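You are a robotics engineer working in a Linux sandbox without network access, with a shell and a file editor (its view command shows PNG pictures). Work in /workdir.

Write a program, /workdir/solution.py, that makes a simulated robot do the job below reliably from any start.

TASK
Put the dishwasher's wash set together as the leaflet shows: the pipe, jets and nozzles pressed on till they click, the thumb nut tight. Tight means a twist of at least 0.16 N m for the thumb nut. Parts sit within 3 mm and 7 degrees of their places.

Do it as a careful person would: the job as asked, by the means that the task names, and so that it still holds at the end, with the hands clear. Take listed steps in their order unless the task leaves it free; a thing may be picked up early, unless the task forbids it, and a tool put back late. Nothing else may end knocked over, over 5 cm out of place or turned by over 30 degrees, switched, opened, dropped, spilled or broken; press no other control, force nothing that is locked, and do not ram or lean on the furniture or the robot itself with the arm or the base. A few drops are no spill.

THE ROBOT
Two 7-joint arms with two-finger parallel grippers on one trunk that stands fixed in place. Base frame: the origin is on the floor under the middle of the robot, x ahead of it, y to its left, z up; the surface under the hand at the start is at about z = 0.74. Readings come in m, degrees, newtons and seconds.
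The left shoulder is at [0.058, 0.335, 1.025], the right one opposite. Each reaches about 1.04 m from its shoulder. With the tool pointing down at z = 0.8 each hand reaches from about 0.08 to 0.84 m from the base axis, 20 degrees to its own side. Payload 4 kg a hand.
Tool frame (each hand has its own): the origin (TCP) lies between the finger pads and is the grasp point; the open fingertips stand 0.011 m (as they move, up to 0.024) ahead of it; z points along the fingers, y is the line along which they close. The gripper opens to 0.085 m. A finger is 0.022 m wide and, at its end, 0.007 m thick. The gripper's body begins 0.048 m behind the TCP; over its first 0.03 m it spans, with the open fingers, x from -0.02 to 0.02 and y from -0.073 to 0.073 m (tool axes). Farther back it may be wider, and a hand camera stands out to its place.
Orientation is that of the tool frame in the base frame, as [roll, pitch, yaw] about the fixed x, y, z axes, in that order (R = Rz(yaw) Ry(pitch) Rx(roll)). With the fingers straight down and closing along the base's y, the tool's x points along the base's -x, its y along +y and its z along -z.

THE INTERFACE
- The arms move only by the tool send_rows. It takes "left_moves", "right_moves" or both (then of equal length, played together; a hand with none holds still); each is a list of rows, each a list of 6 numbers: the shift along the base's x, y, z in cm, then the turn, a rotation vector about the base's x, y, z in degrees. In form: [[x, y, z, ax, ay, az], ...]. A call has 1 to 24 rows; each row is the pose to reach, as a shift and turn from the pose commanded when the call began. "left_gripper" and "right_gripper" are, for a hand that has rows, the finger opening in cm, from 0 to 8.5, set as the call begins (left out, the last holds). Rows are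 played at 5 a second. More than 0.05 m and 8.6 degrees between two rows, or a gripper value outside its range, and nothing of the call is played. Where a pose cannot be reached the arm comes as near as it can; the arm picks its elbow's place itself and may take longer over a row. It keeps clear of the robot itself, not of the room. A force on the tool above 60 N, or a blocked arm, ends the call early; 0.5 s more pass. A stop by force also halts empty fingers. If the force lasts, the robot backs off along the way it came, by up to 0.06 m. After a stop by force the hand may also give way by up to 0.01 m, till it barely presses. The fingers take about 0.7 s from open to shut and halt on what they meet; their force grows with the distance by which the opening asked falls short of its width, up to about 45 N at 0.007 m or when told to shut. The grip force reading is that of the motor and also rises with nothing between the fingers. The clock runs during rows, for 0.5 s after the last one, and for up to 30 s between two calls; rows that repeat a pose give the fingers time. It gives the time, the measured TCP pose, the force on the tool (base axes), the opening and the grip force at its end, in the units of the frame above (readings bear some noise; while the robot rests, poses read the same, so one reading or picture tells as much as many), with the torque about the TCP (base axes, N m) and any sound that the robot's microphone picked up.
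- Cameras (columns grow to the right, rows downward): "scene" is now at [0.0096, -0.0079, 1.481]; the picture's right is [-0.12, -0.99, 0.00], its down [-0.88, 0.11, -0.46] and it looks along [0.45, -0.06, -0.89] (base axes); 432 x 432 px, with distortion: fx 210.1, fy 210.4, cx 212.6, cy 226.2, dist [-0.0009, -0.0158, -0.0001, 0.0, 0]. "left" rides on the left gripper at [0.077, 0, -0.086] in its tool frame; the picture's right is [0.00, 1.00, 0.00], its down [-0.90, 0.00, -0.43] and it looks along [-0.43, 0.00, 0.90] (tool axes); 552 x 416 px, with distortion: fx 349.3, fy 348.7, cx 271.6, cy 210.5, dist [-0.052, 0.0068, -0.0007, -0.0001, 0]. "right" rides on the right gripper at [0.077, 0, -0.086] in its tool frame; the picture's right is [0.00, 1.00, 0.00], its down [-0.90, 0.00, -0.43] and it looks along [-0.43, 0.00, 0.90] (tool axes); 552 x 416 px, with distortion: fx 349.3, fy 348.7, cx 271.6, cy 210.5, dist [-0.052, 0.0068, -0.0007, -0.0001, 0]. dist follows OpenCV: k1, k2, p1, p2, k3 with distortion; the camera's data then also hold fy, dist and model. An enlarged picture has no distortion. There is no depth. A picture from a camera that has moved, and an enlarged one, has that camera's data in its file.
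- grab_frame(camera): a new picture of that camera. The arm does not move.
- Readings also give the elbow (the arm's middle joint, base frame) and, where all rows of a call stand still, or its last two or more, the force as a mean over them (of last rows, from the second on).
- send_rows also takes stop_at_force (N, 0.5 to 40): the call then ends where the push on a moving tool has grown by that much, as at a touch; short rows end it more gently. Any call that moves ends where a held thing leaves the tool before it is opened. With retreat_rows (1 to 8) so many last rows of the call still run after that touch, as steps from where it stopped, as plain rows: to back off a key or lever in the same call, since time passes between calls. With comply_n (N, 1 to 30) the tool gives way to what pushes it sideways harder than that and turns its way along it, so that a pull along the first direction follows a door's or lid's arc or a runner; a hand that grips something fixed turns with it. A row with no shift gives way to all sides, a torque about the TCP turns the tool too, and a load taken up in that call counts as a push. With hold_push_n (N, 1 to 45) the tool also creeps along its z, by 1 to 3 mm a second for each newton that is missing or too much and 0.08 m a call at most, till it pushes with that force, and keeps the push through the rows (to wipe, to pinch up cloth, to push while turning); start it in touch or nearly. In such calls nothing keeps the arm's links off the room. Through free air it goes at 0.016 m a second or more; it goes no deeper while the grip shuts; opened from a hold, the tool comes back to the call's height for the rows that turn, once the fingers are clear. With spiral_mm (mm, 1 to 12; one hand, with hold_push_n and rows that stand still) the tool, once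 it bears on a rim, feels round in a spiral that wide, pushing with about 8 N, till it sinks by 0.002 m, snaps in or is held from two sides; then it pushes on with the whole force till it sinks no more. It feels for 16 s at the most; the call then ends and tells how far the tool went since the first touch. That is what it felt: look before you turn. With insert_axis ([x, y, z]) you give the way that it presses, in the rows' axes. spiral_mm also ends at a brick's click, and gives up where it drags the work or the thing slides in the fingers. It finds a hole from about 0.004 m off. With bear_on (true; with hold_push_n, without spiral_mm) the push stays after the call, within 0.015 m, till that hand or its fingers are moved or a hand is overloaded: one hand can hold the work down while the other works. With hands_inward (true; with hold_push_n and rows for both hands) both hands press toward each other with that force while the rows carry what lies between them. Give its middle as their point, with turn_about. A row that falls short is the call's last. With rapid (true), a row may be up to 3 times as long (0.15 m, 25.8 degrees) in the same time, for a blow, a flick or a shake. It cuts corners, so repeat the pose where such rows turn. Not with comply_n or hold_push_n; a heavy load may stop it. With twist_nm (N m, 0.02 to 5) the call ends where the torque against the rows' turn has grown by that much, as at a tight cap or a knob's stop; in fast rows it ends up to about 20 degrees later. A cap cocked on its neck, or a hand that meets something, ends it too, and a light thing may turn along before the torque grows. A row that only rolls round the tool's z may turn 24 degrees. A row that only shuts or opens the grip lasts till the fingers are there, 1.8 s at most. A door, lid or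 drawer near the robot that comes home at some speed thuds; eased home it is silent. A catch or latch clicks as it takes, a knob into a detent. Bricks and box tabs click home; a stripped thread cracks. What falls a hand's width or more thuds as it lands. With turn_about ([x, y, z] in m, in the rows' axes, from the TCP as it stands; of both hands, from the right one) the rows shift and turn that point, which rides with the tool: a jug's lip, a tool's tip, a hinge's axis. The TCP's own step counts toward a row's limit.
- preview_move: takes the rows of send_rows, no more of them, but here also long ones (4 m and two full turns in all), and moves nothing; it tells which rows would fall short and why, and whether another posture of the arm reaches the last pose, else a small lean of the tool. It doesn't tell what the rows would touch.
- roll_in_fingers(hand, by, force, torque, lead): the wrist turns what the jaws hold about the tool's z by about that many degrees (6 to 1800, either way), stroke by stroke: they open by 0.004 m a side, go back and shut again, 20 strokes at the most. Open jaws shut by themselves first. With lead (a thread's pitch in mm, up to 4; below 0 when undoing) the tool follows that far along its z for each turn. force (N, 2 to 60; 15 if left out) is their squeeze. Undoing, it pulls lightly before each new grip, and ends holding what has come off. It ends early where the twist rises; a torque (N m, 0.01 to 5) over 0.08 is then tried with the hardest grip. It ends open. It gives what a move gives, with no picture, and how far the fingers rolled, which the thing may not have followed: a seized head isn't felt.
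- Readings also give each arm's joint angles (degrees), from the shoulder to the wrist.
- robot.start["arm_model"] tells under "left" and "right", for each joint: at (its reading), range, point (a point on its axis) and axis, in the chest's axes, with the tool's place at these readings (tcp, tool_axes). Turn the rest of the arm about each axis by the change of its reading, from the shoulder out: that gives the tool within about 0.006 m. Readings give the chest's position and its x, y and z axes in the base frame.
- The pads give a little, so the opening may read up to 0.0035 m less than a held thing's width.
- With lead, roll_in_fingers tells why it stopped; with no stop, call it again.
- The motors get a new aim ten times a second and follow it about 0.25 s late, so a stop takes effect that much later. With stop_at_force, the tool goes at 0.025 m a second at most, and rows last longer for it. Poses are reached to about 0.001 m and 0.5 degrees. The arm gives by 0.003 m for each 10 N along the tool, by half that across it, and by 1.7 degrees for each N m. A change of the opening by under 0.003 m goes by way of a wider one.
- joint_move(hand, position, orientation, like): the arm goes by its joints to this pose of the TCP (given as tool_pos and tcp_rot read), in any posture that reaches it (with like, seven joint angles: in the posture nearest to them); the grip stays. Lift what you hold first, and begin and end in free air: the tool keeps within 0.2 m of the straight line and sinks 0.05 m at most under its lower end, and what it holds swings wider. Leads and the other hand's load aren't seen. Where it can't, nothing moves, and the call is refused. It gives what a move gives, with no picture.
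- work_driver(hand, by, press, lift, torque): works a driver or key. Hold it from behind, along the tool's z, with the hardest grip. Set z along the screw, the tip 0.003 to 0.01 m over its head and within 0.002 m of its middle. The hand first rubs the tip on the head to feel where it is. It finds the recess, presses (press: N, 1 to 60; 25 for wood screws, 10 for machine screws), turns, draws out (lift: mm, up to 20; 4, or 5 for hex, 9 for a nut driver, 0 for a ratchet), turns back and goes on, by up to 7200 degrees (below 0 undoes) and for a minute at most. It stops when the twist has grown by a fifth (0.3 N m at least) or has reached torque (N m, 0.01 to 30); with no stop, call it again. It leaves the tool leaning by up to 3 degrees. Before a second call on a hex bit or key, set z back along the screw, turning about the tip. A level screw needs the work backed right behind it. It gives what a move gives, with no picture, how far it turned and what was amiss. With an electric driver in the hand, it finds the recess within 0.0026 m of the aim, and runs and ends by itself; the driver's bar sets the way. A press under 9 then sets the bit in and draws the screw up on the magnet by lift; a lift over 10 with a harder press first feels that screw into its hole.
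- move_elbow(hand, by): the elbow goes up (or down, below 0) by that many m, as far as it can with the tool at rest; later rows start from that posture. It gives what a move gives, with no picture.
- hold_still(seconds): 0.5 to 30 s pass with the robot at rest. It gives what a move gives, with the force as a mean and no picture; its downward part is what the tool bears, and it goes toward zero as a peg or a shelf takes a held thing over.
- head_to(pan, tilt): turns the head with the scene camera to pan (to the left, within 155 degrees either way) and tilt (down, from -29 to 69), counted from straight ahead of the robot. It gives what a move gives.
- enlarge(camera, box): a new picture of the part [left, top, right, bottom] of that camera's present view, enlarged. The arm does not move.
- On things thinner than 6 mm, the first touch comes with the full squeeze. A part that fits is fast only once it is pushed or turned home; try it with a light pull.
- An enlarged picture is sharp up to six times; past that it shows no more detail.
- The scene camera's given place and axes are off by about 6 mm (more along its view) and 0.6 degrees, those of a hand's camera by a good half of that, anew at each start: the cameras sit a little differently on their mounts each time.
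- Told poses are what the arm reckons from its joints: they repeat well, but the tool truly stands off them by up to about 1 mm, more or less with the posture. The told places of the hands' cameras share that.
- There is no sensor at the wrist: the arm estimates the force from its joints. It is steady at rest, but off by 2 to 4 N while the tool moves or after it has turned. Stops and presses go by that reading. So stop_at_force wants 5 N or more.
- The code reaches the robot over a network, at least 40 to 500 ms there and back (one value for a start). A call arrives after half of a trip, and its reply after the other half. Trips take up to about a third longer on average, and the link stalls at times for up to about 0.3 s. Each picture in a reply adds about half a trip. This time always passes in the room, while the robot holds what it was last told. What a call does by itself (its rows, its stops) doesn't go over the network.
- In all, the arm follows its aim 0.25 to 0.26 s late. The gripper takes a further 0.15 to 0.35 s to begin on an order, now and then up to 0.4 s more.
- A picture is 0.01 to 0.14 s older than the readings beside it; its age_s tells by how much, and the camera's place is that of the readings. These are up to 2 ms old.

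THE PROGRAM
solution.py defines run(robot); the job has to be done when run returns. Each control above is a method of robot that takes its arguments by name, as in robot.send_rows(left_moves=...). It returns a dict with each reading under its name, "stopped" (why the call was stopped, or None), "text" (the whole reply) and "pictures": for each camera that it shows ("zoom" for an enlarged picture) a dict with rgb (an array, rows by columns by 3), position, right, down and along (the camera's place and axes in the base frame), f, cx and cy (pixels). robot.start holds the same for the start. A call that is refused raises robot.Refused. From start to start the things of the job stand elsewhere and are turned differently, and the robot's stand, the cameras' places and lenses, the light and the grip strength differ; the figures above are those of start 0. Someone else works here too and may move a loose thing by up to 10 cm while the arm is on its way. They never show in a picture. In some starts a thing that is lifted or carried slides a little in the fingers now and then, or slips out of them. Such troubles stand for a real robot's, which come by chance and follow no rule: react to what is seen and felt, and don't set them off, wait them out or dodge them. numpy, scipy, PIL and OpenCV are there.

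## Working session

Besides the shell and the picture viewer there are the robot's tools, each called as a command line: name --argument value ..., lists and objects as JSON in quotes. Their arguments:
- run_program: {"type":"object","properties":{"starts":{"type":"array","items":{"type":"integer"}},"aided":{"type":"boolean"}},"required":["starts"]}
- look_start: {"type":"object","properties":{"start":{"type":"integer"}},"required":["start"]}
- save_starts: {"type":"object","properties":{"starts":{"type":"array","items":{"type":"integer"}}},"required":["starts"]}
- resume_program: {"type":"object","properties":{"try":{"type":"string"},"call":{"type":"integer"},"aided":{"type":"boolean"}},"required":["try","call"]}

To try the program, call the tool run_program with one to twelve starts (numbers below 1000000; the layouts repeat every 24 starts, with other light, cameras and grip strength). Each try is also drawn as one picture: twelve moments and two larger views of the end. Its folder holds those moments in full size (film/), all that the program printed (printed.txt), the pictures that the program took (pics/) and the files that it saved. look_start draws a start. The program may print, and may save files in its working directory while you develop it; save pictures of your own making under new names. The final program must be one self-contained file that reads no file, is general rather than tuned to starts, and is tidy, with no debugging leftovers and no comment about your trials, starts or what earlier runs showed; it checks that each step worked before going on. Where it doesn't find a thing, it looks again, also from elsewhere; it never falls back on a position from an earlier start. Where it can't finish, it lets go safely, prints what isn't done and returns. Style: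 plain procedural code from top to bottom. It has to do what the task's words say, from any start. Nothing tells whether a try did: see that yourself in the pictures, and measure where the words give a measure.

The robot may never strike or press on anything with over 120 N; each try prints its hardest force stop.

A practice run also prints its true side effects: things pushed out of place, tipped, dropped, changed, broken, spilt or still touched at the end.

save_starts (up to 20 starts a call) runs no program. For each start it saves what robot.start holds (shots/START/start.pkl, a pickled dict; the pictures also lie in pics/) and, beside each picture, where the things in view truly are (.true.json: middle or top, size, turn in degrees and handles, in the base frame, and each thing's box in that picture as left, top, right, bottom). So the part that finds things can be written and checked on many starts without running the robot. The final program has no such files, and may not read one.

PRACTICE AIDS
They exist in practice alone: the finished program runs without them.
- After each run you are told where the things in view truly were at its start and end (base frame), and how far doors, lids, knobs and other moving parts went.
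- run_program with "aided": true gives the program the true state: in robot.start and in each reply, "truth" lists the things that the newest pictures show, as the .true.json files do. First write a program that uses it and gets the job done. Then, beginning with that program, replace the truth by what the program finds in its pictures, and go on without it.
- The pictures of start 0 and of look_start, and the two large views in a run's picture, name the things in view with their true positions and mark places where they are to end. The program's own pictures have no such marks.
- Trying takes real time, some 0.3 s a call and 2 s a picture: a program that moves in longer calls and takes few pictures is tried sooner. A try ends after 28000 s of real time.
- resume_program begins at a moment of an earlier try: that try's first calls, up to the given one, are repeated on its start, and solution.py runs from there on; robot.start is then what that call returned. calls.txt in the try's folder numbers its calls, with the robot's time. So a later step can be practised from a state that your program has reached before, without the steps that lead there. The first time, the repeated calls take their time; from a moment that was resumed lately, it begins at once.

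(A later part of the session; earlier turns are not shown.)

```bash
cd /workdir; cat src/7_handling.py
```

```text
# ---------------------------------------------------------------- measuring parts closely

def fit_part(view, kind, guesses, freedom, solids=()):
    """Like fit_place, for a part whose outline depends on where it is. The light decides which
    edge of a steel hub's bevel shows."""
    place, fits = guesses[len(guesses) // 2], []
    for bevel in (0, 0, 0.4, 0.75) if kind in ARMS else (0, 0):
        outline = in_sight(view, part_outline(view, kind, place, bevel), place, solids)
        place, quality = fit_place(view, outline, guesses, freedom)
        fits.append((place, quality))
    return max(fits[1:], key=lambda fit: fit[1])


def seated_above(height):
    """What stands higher than this on the plate, and so may hide things."""
    return [points[points[:, 2] > height] for points in solids_of([thing for thing in world["things"] if thing["seated"]])]


def solids_held(hand, load):
    return solids_of([dict(kind=load["kind"], place=tool_now(hand) @ load["hold"])])


def fit_with_handle(view, kind, guesses, freedom, solids):
    """Like fit_part, for when a standing basket's handle may point any way."""
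    place, quality = fit_part(view, kind, guesses, freedom, solids)
    if kind == "basket" and not has_fallen(kind, place):
        return fit_part(view, kind, [turn_to_handle(view, place)], freedom, solids)
    return place, quality


def measure_loose(hand, kind, place):
    """The exact place of the loose part that is thought to be here, or None if it doesn't show so."""
    view = take_close_up(hand, middle_of(kind, place), radius_of(kind) + (0.04 if kind in ARMS else 0.025))
    freedom = [0.002, 0.002, 0, 0, 0, 0 if spins_freely(kind, place) else 3]
    if has_fallen(kind, place):
        freedom = np.append(0.002 * np.hypot(*place[:2, :3]), 3 * np.abs(place[2, :3]) * [1, 1, 0])
    seen, quality = fit_with_handle(view, kind, spread_out(place, 0.012, 0.001), freedom, seated_above(middle_of(kind, place)[2] + 0.01))
    dbg("measured", kind, seen, quality)  #dbg
    return seen if quality > 0.7 else None


def measure_held(hand, load):
    """Note how the part sits in the fingers, where it may have slid or tipped; tells whether it shows there."""
    tool, kind = tool_now(hand), load["kind"]
    place = tool @ load["hold"]
    view = take_close_up(hand, middle_of(kind, place), radius_of(kind) + 0.02)
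    pads = frame((0, 0, (PARTS[kind]["grip"][1] + 7) * MM))
    starts = [frame((0, 0, -slide * MM)) @ place for slide in range(0, 25, 6)]
    if kind in CARRIER:
        starts += [place @ pads @ frame(pitch=lean) @ np.linalg.inv(pads) for lean in range(-40, 41, 10) if lean]
    fits = []
    for start in starts:
        guesses = [frame((0, 0, z * MM)) @ start @ frame((x * MM, 0, 0)) for z in range(-3, 4) for x in range(-2, 3)]
        fits.append(fit_part(view, kind, guesses, [0.001, 0.0005, 0.001, 0, 2, 0]))
        if fits[0][1] > 0.95:
            break
    seen, quality = max(fits, key=lambda fit: fit[1])
    dbg("held", kind, (np.linalg.inv(place) @ seen)[:3, 3] * 1000, turn_between(frame(), np.linalg.inv(place) @ seen)[1], quality)  #dbg
    if quality < (0.7 if kind in CARRIER else 0.55):
        return False
    load["hold"] = np.linalg.inv(tool) @ seen
    return True


def note_swing(hand, kind, direction):
    """Note that a spray arm points this way, as this hand's camera sees it."""
    world["swing"][kind] += wrap(heading(direction) - heading(on_plate(hand)[:, 0]) - world["swing"][kind], 180)
    note_seated()


def measure_stud(hand, load, index):
    """The seat of the jet or nozzle that the hand holds above it, or None if its stud doesn't show."""
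    kind = load["kind"]
    seat = seat_of(hand, kind, index)
    view = take_close_up(hand, seat[:3, 3], 0.025)
    outline = in_sight(view, stud_outline(view, kind, seat), seat, solids_held(hand, load))
    guesses = [seat @ frame((x * MM, y * MM, 0)) for x in np.arange(-1.5, 1.6, 0.5) for y in np.arange(-14, 14.1, 0.4)]
    place, quality = fit_place(view, outline, guesses, [0.001, 0.001, 0, 0, 0, 0])
    dbg("stud", len(outline), np.linalg.inv(seat) @ place, quality)  #dbg
    if quality < 0.7 or len(outline) < 60:
        return None
    note_swing(hand, CARRIER[kind], (place - on_plate(hand, SPINDLE))[:, 3])
    return place


def measure_plate(hand, load):
    """Where this hand finds the plate in the arm's present posture, or None if it isn't there."""
    view, plate = take_picture(hand), on_plate(hand)
    solids = seated_above(plate[2, 3] + 0.001) + solids_held(hand, load)
    outline = in_sight(view, plate_outline(), plate, solids)
    place, quality = fit_place(view, outline, [plate], [0.0005, 0.0005, 0.0003, 0, 0, 0.15])
    dbg("plate", len(outline), np.linalg.inv(plate) @ place, quality)  #dbg
    return plate if len(outline) < 20 else place if quality > 0.55 else None


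def measure_swing(view, arm):
    """Note how far a spray arm has turned on the spindle; tells whether the view shows that."""
    hand, outline = view["camera"], [bar_outline(arm)[::2]]
    place = seat_of(hand, arm, 0)
    for kind, index in world["done"]:
        if CARRIER.get(kind) == arm:
            seat = seat_of(hand, kind, index)
            outline.append(moved(np.linalg.inv(place) @ seat, part_outline(view, kind, seat)[::2]))
    seen, _ = fit_place(view, np.vstack(outline), [place @ frame(yaw=yaw) for yaw in np.arange(-90, 90, 0.3)], [0, 0, 0, 0, 0, 1])
    outline = in_sight(view, np.vstack(outline), seen, seated_above(place[2, 3] + 0.04))
    seen, quality = fit_place(view, outline, [seen], [0.0005, 0.0005, 0.0005, 0, 0, 1])
    dbg("swing", arm, len(outline), np.linalg.inv(place) @ seen, quality)  #dbg
    if quality > 0.6:
        note_swing(hand, arm, seen[:, 0])
    return quality > 0.6


def look_at_arms(hand, arms, load=None):
    """Measure the swing of these spray arms from above; tells whether that worked."""
    bring_in(hand)
    points = np.vstack([moved(seat_of(hand, arm, 0), bar_outline(arm)[:, 0]) for arm in arms])
    for yaws in (wrist_roll(hand) / 2 + np.array([-30, 0, 30]), (-120, -60, 60, 120)):
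        score, pose = viewpoint(hand, points, 0.28, yaws)
        if score > 0 and travel(hand, pose, None if load else WIDE_OPEN, load):
            view = take_picture(hand)
            if all([measure_swing(view, arm) for arm in arms]):
                return True
    return False


def measure_seated(hand, kind, index):
    """The place of a part in the frame of its seat, or None if it doesn't show there."""
    seat, entry = seat_of(hand, kind, index), PARTS[kind]["entry"]
    view = take_close_up(hand, middle_of(kind, seat), radius_of(kind) + 0.025 + entry * MM / 3)
    swings = np.arange(-12, 12.1, 0.4) if kind in ARMS or kind in CARRIER else [0]
    heights = np.arange(-10 if kind == "nut" else -2, entry + 3)
    guesses = [about_spindle(hand, swing, z * MM) @ seat
               for z in np.roll(heights, len(heights) // 2 + heights[0]) for swing in swings]
    freedom = [0.0004, 0.001 if kind in CARRIER else 0.0004, 0.002, 0, 0, 0 if spins_freely(kind, seat) else 3]
    hiding = [] if kind == "nut" else seated_above(moved(seat, bounds_of(kind)[:, 1])[:, 2].max() + 0.002)
    place, quality = fit_with_handle(view, kind, guesses, freedom, hiding)
    dbg("seated", kind, (np.linalg.inv(seat) @ place), quality)  #dbg
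    if quality < 0.68:
        return None
    if kind in ARMS or kind in CARRIER:
        note_swing(hand, CARRIER.get(kind, kind), place[:, 0] if kind in ARMS else (place - on_plate(hand, SPINDLE))[:, 3])
    return np.linalg.inv(seat_of(hand, kind, index)) @ place


def sits_well(hand, kind, index, offset):
    """Whether a part that shows at this offset from its seat can stay so; otherwise it counts as loose."""
    if offset is None:
        return False
    if offset[2, 3] < 0.004 and abs(wrap(heading(offset[:, 0]), 180)) < 3.5 and not PARTS[kind].get("clicks"):
        return True
    remember(kind, seat_of(hand, kind, index) @ offset, inspected=True)
    return False


# ---------------------------------------------------------------- searching for a missing part

def look_at(points, distance, side=0):
    """Bring a hand camera to where it sees these points; returns its view, or None."""
    solids = seated_above(points[:, 2].max() + 0.01)
    ways = {hand: viewpoint(hand, points, distance, range(-120, 121, 30), solids=solids, side=side) for hand in SIDE}
    hand = max(ways, key=lambda hand: ways[hand][0] - 0.12 * (hand in world["parked"]) + 0.1 * (hand in world["plate_for"]))
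    if ways[hand][0] < 0:
        return None
    bring_in(hand)
    return take_picture(hand) if travel(hand, ways[hand][1], WIDE_OPEN) else None


def inspect(view, kind, middle):
    """Look from two sides at what this view shows here. Tells whether it is the part, and notes how it lies."""
    ray = [back_project(view, project(view, middle), table_height() + z) for z in np.arange(0.005, 0.22, 0.001)]
    views, close_ups = [with_clues(view, kind)], []
    for side in (1, -1):
        view = look_at(middle + radius_of(kind) * toward(np.arange(0, 360, 30)), 0.25, side)
        if view:
            views.append(with_clues(view, kind))
            middle = middle_of(kind, guess_pose(views, kind, [middle] * 60 + ray))
            close_ups.append(with_clues(take_close_up(view["camera"], middle, 0.13 if kind in ARMS else 0.05), kind))
    place, quality = fit_pose(close_ups, kind, middle) if close_ups else (None, 0)
    dbg("INSPECTED", kind, place, quality)  #dbg
    if quality > 0.62:
        remember(kind, place, inspected=True)
    return quality > 0.62


def search_views(near):
    """Views of the ground around this point, then of the whole table, then of what is still unseen."""
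    spots = ground_spots(0.02)
    spots = spots[~over_plate(spots, 0.015) | (spots[:, 2] > table_height() + 0.02)]
    spots = spots[np.argsort(np.linalg.norm((spots - near)[:, :2], axis=1))]
    for side in (0, 1, -1):
        yield look_at(spots[:80], 0.3, side)
    park_both()
    yield scan_table()
    for _ in range(30):
        if len(spots):
            level, ways = np.abs(spots[:, 2] - spots[0, 2]) < 0.01, np.linalg.norm(spots - spots[0], axis=1)
            view, seen = look_at(spots[level & (ways < 0.14)], 0.33), ways < 0.03
            if view:
                seen |= sample(open_sight(view, seated_above(spots[0, 2] + 0.01), 0.005), project(view, spots)) > 0.5
            spots = spots[~(level & seen)]
            yield view


def search(kind, index, near):
    """Look for a missing part, beginning near this point; tells whether it has fallen into its seat."""
    known, ruled_out = len(of_kind(kind, False)), []
    at_seat = np.linalg.norm((seat_of(None, kind, index)[:3, 3] - near)[:2]) < 0.04
    dbg("SEARCH", kind, near)  #dbg
    for count, view in enumerate(search_views(near)):
        if view is None:
            continue
        if at_seat and count < 3 and sits_well(view["camera"], kind, index, measure_seated(view["camera"], kind, index)):
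            return True
        if len(of_kind(kind, False)) <= known:
            note_parts(view)
        while len(of_kind(kind, False)) <= known and len(ruled_out) < 3 + count:
            score, middle = spot_stray(with_clues(view, kind), kind, ruled_out)
            dbg("stray", view["camera"], score, middle)  #dbg
            if score < 0.35:
                break
            ruled_out.append(middle)
            inspect(view, kind, middle)
        if len(of_kind(kind, False)) > known:
            break
    return False


# ---------------------------------------------------------------- handling parts

def holds(hand, width):
    return abs(reading(hand, "finger_gap") - width + 0.001) < 0.0035


def height_above(hand, pose):
    return reading(hand, "tool_pos")[2] - pose[2]


def grip_at(hand, pose, width, above=None):
    """Bring the open hand from above to this pose and shut it; tells whether it holds that width."""
    above = raised(pose, 0.75 * height_above(hand, pose)) if above is None else above
    way = straight(aim_of(hand), above) + straight(above, pose)
    if not send(hand, way, width + FINGER_PLAY, stop_at_force=12)["stopped"]:
        set_gap(hand, 0)
    dbg("gripped", (tool_now(hand)[:3, 3] - pose[:3]) * 1000, reading(hand, "finger_gap") * 1000, reading(hand, "wrist_force"))  #dbg
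    return holds(hand, width)


def let_go(hand, width, rise):
    set_gap(hand, width + FINGER_PLAY)
    glide(hand, raised(aim_of(hand), rise))


def aim_grip(plan):
    """Look closely at the part below the hand; returns its place and the pose that grips it, or None."""
    hand, kind, thing = plan["hand"], plan["kind"], plan["thing"]
    expected, view = thing["place"], take_picture(hand)
    if not thing["inspected"]:
        note_parts(view)
        thing = nearest_loose(kind, expected, 0.02)
        if thing is None:
            return None
    place = measure_loose(hand, kind, thing["place"])
    if place is None and not thing["inspected"]:
        forget(thing)
        inspect(view, kind, middle_of(kind, thing["place"]))
        return None
    place = expected if place is None else place
    turn = 0 if spins_freely(kind, expected) else wrap(heading(place[:, 1]) - heading(expected[:, 1]), 180)
    change = frame(middle_of(kind, place) * [1, 1, 0], turn) @ frame(middle_of(kind, expected) * [-1, -1, 0])
    pose = pose_of(change @ tool_frame(plan["pick"]))
    room = clearance(hand, [pose], plan["width"] + FINGER_PLAY, loose_site(kind, expected, obstacles(thing))["points"])
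    thing["place"] = change @ expected
    if abs(turn) > 8 or strain(hand, pose) > 1.05 or room < 0.002:
        return None
    forget(thing)
    return change @ plan["source"]["place"], pose


def take_hold(plan):
    """Go to the part and grip it; returns the load, or None."""
    hand, kind, width, source = plan["hand"], plan["kind"], plan["width"], plan["source"]
    bring_in(hand)
    found = travel(hand, withdrawn(plan["pick"], source, HOVER), min(WIDE_OPEN, width + 0.04)) and aim_grip(plan)
    if not found:
        return None
    place, pose = found
    if not grip_at(hand, pose, width, withdrawn(pose, source, 0.75 * HOVER)):
        set_gap(hand, min(WIDE_OPEN, max(width + FINGER_PLAY, reading(hand, "finger_gap") + FINGER_PLAY / 2)))
        glide(hand, withdrawn(pose, source, HOVER))
        world["setbacks"].append((hand, pose))
        return None
    if spins_freely(kind, place):
        place = frame(place[:3, 3], pose[3], lean_of(place))
    load = dict(kind=kind, width=width, hold=np.linalg.inv(tool_now(hand)) @ place)
    load["hold"][1, 3] = 0
    return load


def pose_for(load, place, near):
    """The hand's pose, close to the planned one, that brings its load to this place."""
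    grip = np.linalg.inv(load["hold"])
    spin = wrap(near[3] - pose_of(place @ grip)[3])
    spin = spin if spins_freely(load["kind"], place) else 180 * round(spin / 180)
    pose = pose_of(place @ frame(yaw=spin) @ grip)
    pose[:3] += (place - tool_frame(pose) @ load["hold"])[:3, 3]
    return pose


def carry(hand, load, pose):
    """Take the load to a pose through free air; tells whether it got there."""
    return holds(hand, load["width"]) and travel(hand, pose, load=load) and holds(hand, load["width"])


def set_down(hand, load, site, near):
    """Put the load down at this site; tells whether it got there."""
    pose = pose_for(load, site["place"], near)
    pose = raised(pose, lift_needed(pose, load["width"], site["floor"]))
    if not carry(hand, load, withdrawn(pose, site, HOVER)):
        return False
    glide(hand, raised(pose, -0.0005), stop_at_force=8)
    arrived = holds(hand, load["width"])
    set_gap(hand, load["width"] + FINGER_PLAY)
    glide(hand, withdrawn(pose, site, HOVER))
    if arrived:
        remember(load["kind"], site["place"])
    return arrived


def put_back(plan, load):
    """Set the load down where it was taken or, failing that, on what lies below it."""
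    hand, width = plan["hand"], load["width"]
    for _ in range(2):
        if holds(hand, width):
            set_down(hand, load, plan["source"], plan["pick"])
    if holds(hand, width):
        glide(hand, raised(aim_of(hand), TABLE_Z - aim_of(hand)[2]), stop_at_force=8)
        let_go(hand, width, HOVER)


def drag(plan, load):
    hand = plan["hand"]
    glide(hand, aim_of(hand) + [*(plan["target"]["place"] - plan["source"]["place"])[:3, 3], 0, 0], stop_at_force=12)
    remember(load["kind"], squared_up(load["kind"], tool_now(hand) @ load["hold"]))
    let_go(hand, load["width"], HOVER)


def push_home(hand, kind, goal, drop, attempt):
    """Lower the held part into its seat, feeling round if it lands on a rim; tells whether it went in."""
    clicks, entry = PARTS[kind].get("clicks"), PARTS[kind]["entry"] * MM

    def went_in(reply):
        dbg("pushed", (reading(hand, "tool_pos") - goal[:3]) * 1000, "drop", drop * 1000, reply.get("heard"))  #dbg
        if clicks:
            return any(sound in str(reply.get("heard")) for sound in ("snap", "click"))
        return height_above(hand, goal) < drop + max(0.003, entry / 4)

    above, bottom = raised(goal, entry + 0.008), raised(goal, -0.02 if clicks else drop - 0.001)
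    way = [*straight(aim_of(hand), above), above, *straight(above, bottom)]
    if went_in(send(hand, way, stop_at_force=13 + attempt if clicks else 9)):
        return True
    if kind in CARRIER or reading(hand, "finger_gap") < 0.003:
        return False
    return went_in(send(hand, [aim_of(hand)] * 2, hold_push_n=14 if clicks else 9, spiral_mm=3, insert_axis=[0, 0, -1]))


def put_on(plan, load, index):
    """Carry the part to its seat and push it home; the hand keeps hold of it."""
    hand, kind, rise, looked = plan["hand"], load["kind"], plan["target"]["rise"], False
    for attempt, aside in enumerate([0.9, 0.9, 0, 0.9, -0.9, 1.5, 0] if kind == "nozzle" else [0, 1, -1]):
        hover = raised(pose_for(load, seat_of(hand, kind, index), plan["put"]), rise)
        if kind in CARRIER:
            hover[:3] -= toward(hover[3]) * (0.002 + rise * np.tan(np.radians(max(0, hover[4]))))
        if not (carry(hand, load, hover) and measure_held(hand, load)):
            return False
        if lean_of(tool_frame(plan["put"]) @ load["hold"]) > 8:
            return False
        if kind in CARRIER:
            seat = measure_stud(hand, load, index)
            if seat is None and not looked:
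                looked = look_at_arms(hand, [CARRIER[kind]], load)
                continue
            seat, looked = seat_of(hand, kind, index) if seat is None else seat, False
        else:
            plate = measure_plate(hand, load)
            if plate is None:
                world["plate_for"].clear()
                return False
            seat = plate @ np.linalg.inv(on_plate(hand)) @ seat_of(hand, kind, index)
        if push_home(hand, kind, pose_for(load, seat @ frame((aside * (-1, 1)[index % 2] * MM, 0, 0)), hover), plan["drop"], attempt):
            return True
        glide(hand, raised(aim_of(hand), hover[2] - aim_of(hand)[2]))
    world["setbacks"].append((hand, plan["put"]))
    return False


def leave_seated(plan, load, index):
    """Let go of the part and tell whether it sits in its seat; one that hangs on its way down is pushed on."""
    hand, kind = plan["hand"], load["kind"]
    home = pose_for(load, seat_of(hand, kind, index), aim_of(hand))
    if kind in CARRIER:
        glide(hand, raised(aim_of(hand), home[2] - aim_of(hand)[2]))
    for pushes_left in (2, 1, 0):
        let_go(hand, load["width"], max(0.05, plan["target"]["rise"]) - height_above(hand, home))
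        offset = measure_seated(hand, kind, index)
        if PARTS[kind].get("clicks"):
            return True
        if offset is None or offset[2, 3] < 0.004 or not pushes_left:
            break
        if grip_at(hand, raised(home, max(offset[2, 3], plan["drop"])), load["width"]):
            send(hand, [aim_of(hand)] * 2, hold_push_n=9, spiral_mm=2, insert_axis=[0, 0, -1])
    return sits_well(hand, kind, index, offset)


def turn_arms(goals):
    """Turn the spray arms to these angles on the plate; returns how far the worst is then off."""
    for attempt in range(10):
        hand = min(world["plate_for"], key=lambda hand: np.linalg.norm(SHOULDER[hand] - world["plate"][:3, 3]) + 0.1 * (hand in world["parked"]))
        seen = look_at_arms(hand, list(goals)[::-1])
        turns = {kind: wrap(goals[arm] - world["swing"][arm], 180) for kind, arm in CARRIER.items() if arm in goals}
        dbg("STRAIGHTEN", *turns.values())  #dbg
        steps = [(kind, np.clip(turns[kind], -most, most)) for most in (60, 30, 12) for kind in turns
                 if seen and abs(turns[kind]) > 0.7 + 0.1 * attempt]
        plan, by = next(((plan, by) for kind, by in steps for plan in [plan_swing(kind, by)] if plan), (None, 0))
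        if plan is None:
            break
        hand, width = plan["hand"], plan["width"]
        bring_in(hand)
        if travel(hand, raised(plan["pick"], 0.04), width + FINGER_PLAY):
            if grip_at(hand, plan["pick"], width):
                swing_hand(hand, by, 2, stop_at_force=12)
            let_go(hand, width, 0.04)
    return max(map(abs, turns.values()))


def stroke_left(hand, first, sweep):
    return sweep / 2 + wrap(aim_of(hand)[3] - first[3] + sweep / 2)


def turn_nut(hand, first, sweep):
    """One stroke with the nut in the fingers. Tells whether the nut stood firm: it stopped the hand
    with the full twist three times running, or its corners forced the fingers apart."""
    narrowest, stops = reading(hand, "finger_gap"), 0
    while stops or stroke_left(hand, first, sweep) > 3:
        by, step = (8, 1.2) if stops else (stroke_left(hand, first, sweep), 7.6)
        stopped = swing_hand(hand, -by, step, by * (NUT_PITCH / 360 + 0.0007 / sweep), twist_nm=NUT_TWIST)["stopped"]
        stops = stops + 1 if stopped else 0
        narrowest = min(narrowest, reading(hand, "finger_gap"))
        if stopped and "torque" not in stopped:
            break
        if stops == 3 or reading(hand, "finger_gap") > narrowest + 0.0007:
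            return True
    return False


def tighten_nut():
    """Screw the nut down stroke by stroke; tells whether it is all the way down and tight."""
    plan = plan_strokes()
    dbg("strokes", *(plan or {}).values())  #dbg
    if plan is None:
        return False
    hand, first, sweep = plan["hand"], plan["first"], plan["sweep"]
    width, lead = PARTS["nut"]["grip"][0] * MM, sweep / 360 * NUT_PITCH
    bring_in(hand)
    if not travel(hand, raised(first, 0.04), width + FINGER_PLAY):
        return False
    height, firm_strokes = 0.0, 0
    for _ in range(int(2 * NUT_TRAVEL / lead)):
        if not grip_at(hand, raised(first, height), width):
            break
        firm_strokes = firm_strokes + 1 if turn_nut(hand, first, sweep) else 0
        set_gap(hand, width + FINGER_PLAY)
        offset = measure_seated(hand, "nut", 0)
        height = max(height - lead if offset is None else offset[2, 3], -NUT_TRAVEL)
        if firm_strokes == 2:
            break
        swing_hand(hand, sweep - stroke_left(hand, first, sweep))
        trim_aim(hand)
    dbg("NUT", firm_strokes, height * 1000)  #dbg
    let_go(hand, width, 0.04)
    return firm_strokes == 2 and height < 0.0025 - NUT_TRAVEL
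```

```bash
cd /workdir; cat src/8_job.py src/9_debug.py; cat dev/x_res.py dev/m.py dev/ed.py dev/log.sh
```

```text
# ---------------------------------------------------------------- the job

def begin(robot):
    world.clear()
    world.update(robot=robot, reading=robot.start, things=[], done=[], setbacks=[], parked=set(), plate_for={}, swing=dict(ARMS),
                 correction={camera: np.zeros(9) for camera in ("scene", *SIDE)})
    world["aim"] = {hand: tool_now(hand) for hand in SIDE}


def make_room(kind):
    """Swing the spray arms away from a part that lies beneath them; tells whether there is one."""
    arms = [arm for arm in ARMS if (arm, 0) in world["done"]]
    for thing in of_kind(kind, False):
        spot = moved(np.linalg.inv(on_plate(None, SPINDLE)), middle_of(kind, thing["place"]))
        if arms and np.hypot(*spot[:2]) < 0.22:
            turn_arms({arm: heading(spot) + 90 for arm in arms})
            return True
    return False


def carry_out(plan, index):
    """Make the planned move. Returns whether the part is now in its seat, and where it last was."""
    hand, load = plan["hand"], take_hold(plan)
    if load is None:
        return False, plan["source"]["place"][:3, 3]
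    seated = False
    if plan["purpose"] == "drag":
        drag(plan, load)
    else:
        glide(hand, withdrawn(aim_of(hand), plan["source"], HOVER))
        if plan["purpose"] == "relay":
            set_down(hand, load, plan["target"], plan["put"])
        else:
            seated = put_on(plan, load, index) and leave_seated(plan, load, index)
    put_back(plan, load)
    if reading(hand, "finger_gap") < load["width"]:
        dbg("DROPPED", plan["kind"], pose_of(tool_now(hand)))  #dbg
        command("hold_still", seconds=2)
    return seated, (tool_now(hand) @ load["hold"])[:3, 3]


def mount(kind, index):
    """Bring a part of this kind into its seat; tells whether it sits there."""
    last, hopeless = world["plate"][:3, 3] + [0.1, 0, 0], 0
    world["setbacks"].clear()
    for _ in range(14):
        if not world["plate_for"] and not survey():
            return False
        if len(of_kind(kind, False)) < world["needed"][kind] and search(kind, index, last):
            return True
        plan = plan_step(kind, index)
        if plan is None:
            hopeless += 1
            world["setbacks"].clear()
            if hopeless == 3:
                return False
            if hopeless == 2 or not make_room(kind):
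                world["things"] = [thing for thing in world["things"] if thing["seated"] or thing["kind"] != kind]
            continue
        dbg("plan", plan["hand"], plan["purpose"], plan["cost"], plan["width"], plan["pick"], plan["put"], plan["drop"], "aslant" * plan["source"]["aslant"])  #dbg
        seated, last = carry_out(plan, index)
        if seated:
            return True
    return False


def assemble():
    """Do the job in the leaflet's order; returns what isn't done."""
    if not survey():
        return "nothing is assembled, because the sump plate wasn't found"
    for kind, index in STEPS:
        dbg_state((kind, index))  #dbg
        if not mount(kind, index):
            return "these parts are not on: " + ", ".join(step[0] for step in STEPS if step not in world["done"])
        world["done"].append((kind, index))
        note_seated()
    dbg_state("tighten")  #dbg
    if not (tighten_nut() or tighten_nut()):
        return "the thumb nut is not tight"
    dbg_state("straighten")  #dbg
    if turn_arms(ARMS) > 7:
        return "the spray arms don't point as the leaflet shows"
    return None


def run(robot):
    begin(robot)
    undone = assemble()
    print("Not done: " + undone if undone else "The wash set is assembled.")
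    park_both()
    dbg_state("end")  #dbg
# ---- development only
import pickle, time, os, traceback
DBG = dict(n=0, k=0, out=".", quiet=False, notes=[], log=None)
def fmt(v):
    if isinstance(v, np.ndarray) and v.shape == (4, 4):
        return "<%.1f %.1f %.1f y%.1f t%.1f>" % (*(v[:3, 3] * 1000), heading(v[:, 0]), np.degrees(np.arccos(np.clip(v[2, 2], -1, 1))))
    if isinstance(v, np.ndarray) and v.shape == (5,):
        return "[%.1f %.1f %.1f y%.0f t%.0f]" % (*(v[:3] * 1000), wrap(v[3]), v[4])
    if isinstance(v, np.ndarray) and v.ndim: return "(" + " ".join(fmt(x) for x in v) + ")"
    if isinstance(v, (float, np.floating, np.ndarray)): return "%.3g" % round(float(v), 4)
    return str(v)
def dbg(*a):
    if not DBG["quiet"]:
        with open(DBG["out"] + "/log.txt", "a") as f: print("%d %.0f" % (DBG["n"], world["reading"]["t"]), *map(fmt, a), file=f)
def dbg_call(name, arguments, reply):
    DBG["n"] += 1
    if DBG["log"] is None: DBG["log"] = open("calls.pkl", "wb"); pickle.dump(world["robot"].start, DBG["log"])
    if DBG["log"]:
        r = dict(reply); r["pictures"] = {k: dict(p, rgb=cv2.imencode(".png", p["rgb"])[1].tobytes()) for k, p in (reply.get("pictures") or {}).items()}
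        pickle.dump((name, arguments, r), DBG["log"]); DBG["log"].flush()
    if "left_tool_pos" in reply:
        known = ('tool_pos', 'tcp_rot', 'wrist_force', 'torque', 'finger_gap', 'finger_force', 'joint angles', 'elbow', 'chest position', 'chest axes', 'head pan, tilt', 'mean force')
        extra = [l[:110] for l in reply["text"].split("\n") if l and not l.split(":")[0].endswith(known) and not l.startswith("t:") and "joints allow" not in l and "mean force" not in l]
        opts = {k: v for k, v in arguments.items() if not k.endswith(("moves", "gripper"))}
        h = arguments.get("hand") or ("left" if "left_moves" in arguments else "right")
        if extra or opts:
            dbg("   >", name if name != "send_rows" else "", opts, pose_of(tool_now(h)), "F", reading(h, "wrist_force"), "T", reading(h, "torque"), "gap", reading(h, "finger_gap") * 1000, *extra)
def dbg_save(im, tag):
    DBG["k"] += 1
    if not DBG["quiet"]: cv2.imwrite("%s/d%03d_%03d_%s.jpg" % (DBG["out"], DBG["n"], DBG["k"], tag), im[..., ::-1], [1, 88])
def dbg_dots(im, uv, col):
    for u, v in uv:
        if abs(u) < 5e3 and abs(v) < 5e3: cv2.circle(im, (int(u * 16), int(v * 16)), 14, col, -1, cv2.LINE_AA, 4)
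def dbg_fit(views, segs, ok):
    i = 0
    tag = [f.name for f in traceback.extract_stack() if f.name not in ("dbg_fit", "fit_edges", "fit_place", "<listcomp>", "<genexpr>")][-1]
    for v, s in zip(views, segs):
        im = v["rgb"].copy(); k = ok[i:i + len(s)]; i += len(s)
        dbg_dots(im, s[k, 0], (0, 255, 255)); dbg_dots(im, s[~k, 0], (255, 0, 255)); dbg_save(im, tag)
def dbg_note(kind, score, place):
    if place is not None: DBG["notes"].append("%s %.2f (%.0f %.0f)" % (kind, score, *(place[:2, 3] * 1000)))
def dbg_things(view):
    dbg("seen", view["camera"], "; ".join(DBG["notes"])); DBG["notes"] = []
    im = (view["rgb"] * (.6 + .4 * open_sight(view)[..., None])).astype(np.uint8)
    for t in world["things"]:
        for s in solids_of([t]):
            s = s[(s - view["frame"][:3, 3]) @ view["frame"][:3, 2] > 0.02]
            if len(s) > 2: cv2.polylines(im, [cv2.convexHull(np.clip(project(view, s), -9999, 9999).round().astype(np.int32))], True, (255, 0, 255), 1)
        u = project(view, t["place"][:3, 3])
        if abs(u).max() < 3000: cv2.putText(im, t["kind"], (int(u[0]) + 12, int(u[1])), 0, .4, (255, 255, 255), 1)
    dbg_save(im, "things")
def dbg_state(tag):
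    dbg("=====", tag)
    if DBG["log"]: pickle.dump({k: v for k, v in world.items() if k not in ("robot", "reading")}, open("state%03d.pkl" % DBG["n"], "wb"))
def resume(robot):
    import base64
    import zlib
    state, pictures = pickle.loads(zlib.decompress(base64.b64decode(STATE)))
    robot.start["pictures"] = pictures
    begin(robot)
    world.update(state)
    if isinstance(world["table"], tuple): world["table"] = world["table"][0]
def run(robot):
    resume(robot)
    world["aim"] = {hand: tool_now(hand) for hand in SIDE}
    world["parked"].clear()
    for kind, index in [s for s in STEPS if s not in world["done"]][:1]:
        shut = [h for h in SIDE if reading(h, "finger_gap") < 0.003]
        dbg_state((kind, index))
        if shut:
            world["things"] = [t for t in world["things"] if t["seated"] or t["kind"] != kind]
            world["parked"].add(other_hand(shut[0]))
            search(kind, index, tool_now(shut[0])[:3, 3])
        ok = mount(kind, index); print(kind, index, ok)
    dbg_state("end")
exec(open('/workdir/dev/lib.py').read())
_C={}
def calls(run):
    if run not in _C: _C[run]=load_calls(run)
    return _C[run][1]
def pic(run,n):
    return list(decode(calls(run)[n-1][2])['pictures'].values())[0]['rgb']
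def ov(run,n,k=-1):
    f=sorted(glob.glob(f'/workdir/runs/{run}/d{n:03d}_*'))[k]; return cv2.imread(f)[...,::-1]
def fit(im,w=552,h=416):
    s=min(w/im.shape[1],h/im.shape[0]); return cv2.resize(im,None,fx=s,fy=s,interpolation=cv2.INTER_AREA)
for _f in ('/tmp/a.png','/tmp/b.png'):
    if os.path.exists(_f): os.remove(_f)
import re
def at_call(run,n):
    """world as at the last state before call n, with the robot about to replay call n"""
    calls(run);start,C=_C[run]
    st=[f for f in sorted(glob.glob(f'/workdir/runs/{run}/state*.pkl')) if int(f[-7:-4])>0]
    f=([f for f in st if int(f[-7:-4])<n] or st[:1])[-1]
    world.clear();world.update(pickle.load(open(f,'rb')));rb=Replay(start,C);rb.i=n-1
    world.update(robot=rb,reading=[c[2] for c in C[:n] if 'left_tool_pos' in c[2]][-1]);DBG.update(log=False,n=n-1)
    world.setdefault('setbacks',[])
    if isinstance(world['table'],tuple): world['table']=world['table'][0]
def view_at(run,n):
    at_call(run,n);a=calls(run)[n-1][1];return take_picture(a['camera'],a.get('box'))
def logged(pattern,runs):
    for run in runs:
        for l in open(f'/workdir/runs/{run}/log.txt'):
            if re.search(pattern,l): yield run,int(l.split()[0]),l.strip()
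def parse_place(l):
    x,y,z,yaw=map(float,re.search(r'<(\S+) (\S+) (\S+) y(\S+)',l).groups());return frame(np.array([x,y,z])*MM,yaw)
def runs_like(*p): return [os.path.basename(d) for q in p for d in sorted(glob.glob('/workdir/runs/'+q+'*'))]
outdir()
import glob
def rep(old,new,count=1):
    hits=[p for p in sorted(glob.glob('/workdir/src/*.py')) if old in open(p).read()]
    n=sum(open(p).read().count(old) for p in hits)
    assert n>=1 and (count is None or n==count),(n,old[:80])
    for p in hits:
        s=open(p).read().replace(old,new);open(p,'w').write(s)
def setfn(name,code):
    import re
    for p in sorted(glob.glob('/workdir/src/*.py')):
        s=open(p).read();m=re.search(r'^def %s\(.*?(?=^\S|\Z)'%name,s,re.S|re.M)
        if m:
            open(p,'w').write(s[:m.start()]+(code.strip('\n')+'\n\n\n' if code.strip() else '')+s[m.end():]);return
    assert 0,name
#!/bin/bash
# log.sh run [from] [to]
awk -v a=${2:-0} -v b=${3:-9999} '$1>=a && $1<=b' /workdir/runs/$1/log.txt | grep -v " route \| seen " | sed -E 's/ T \([^)]*\)//; s/stopped in row ([0-9]+) \((left|right) hand\): (.{30}).*/STOP\1 \3/; s/\{.stop_at_force.: ([0-9]+)\}/f\1/' | cut -c1-170
```

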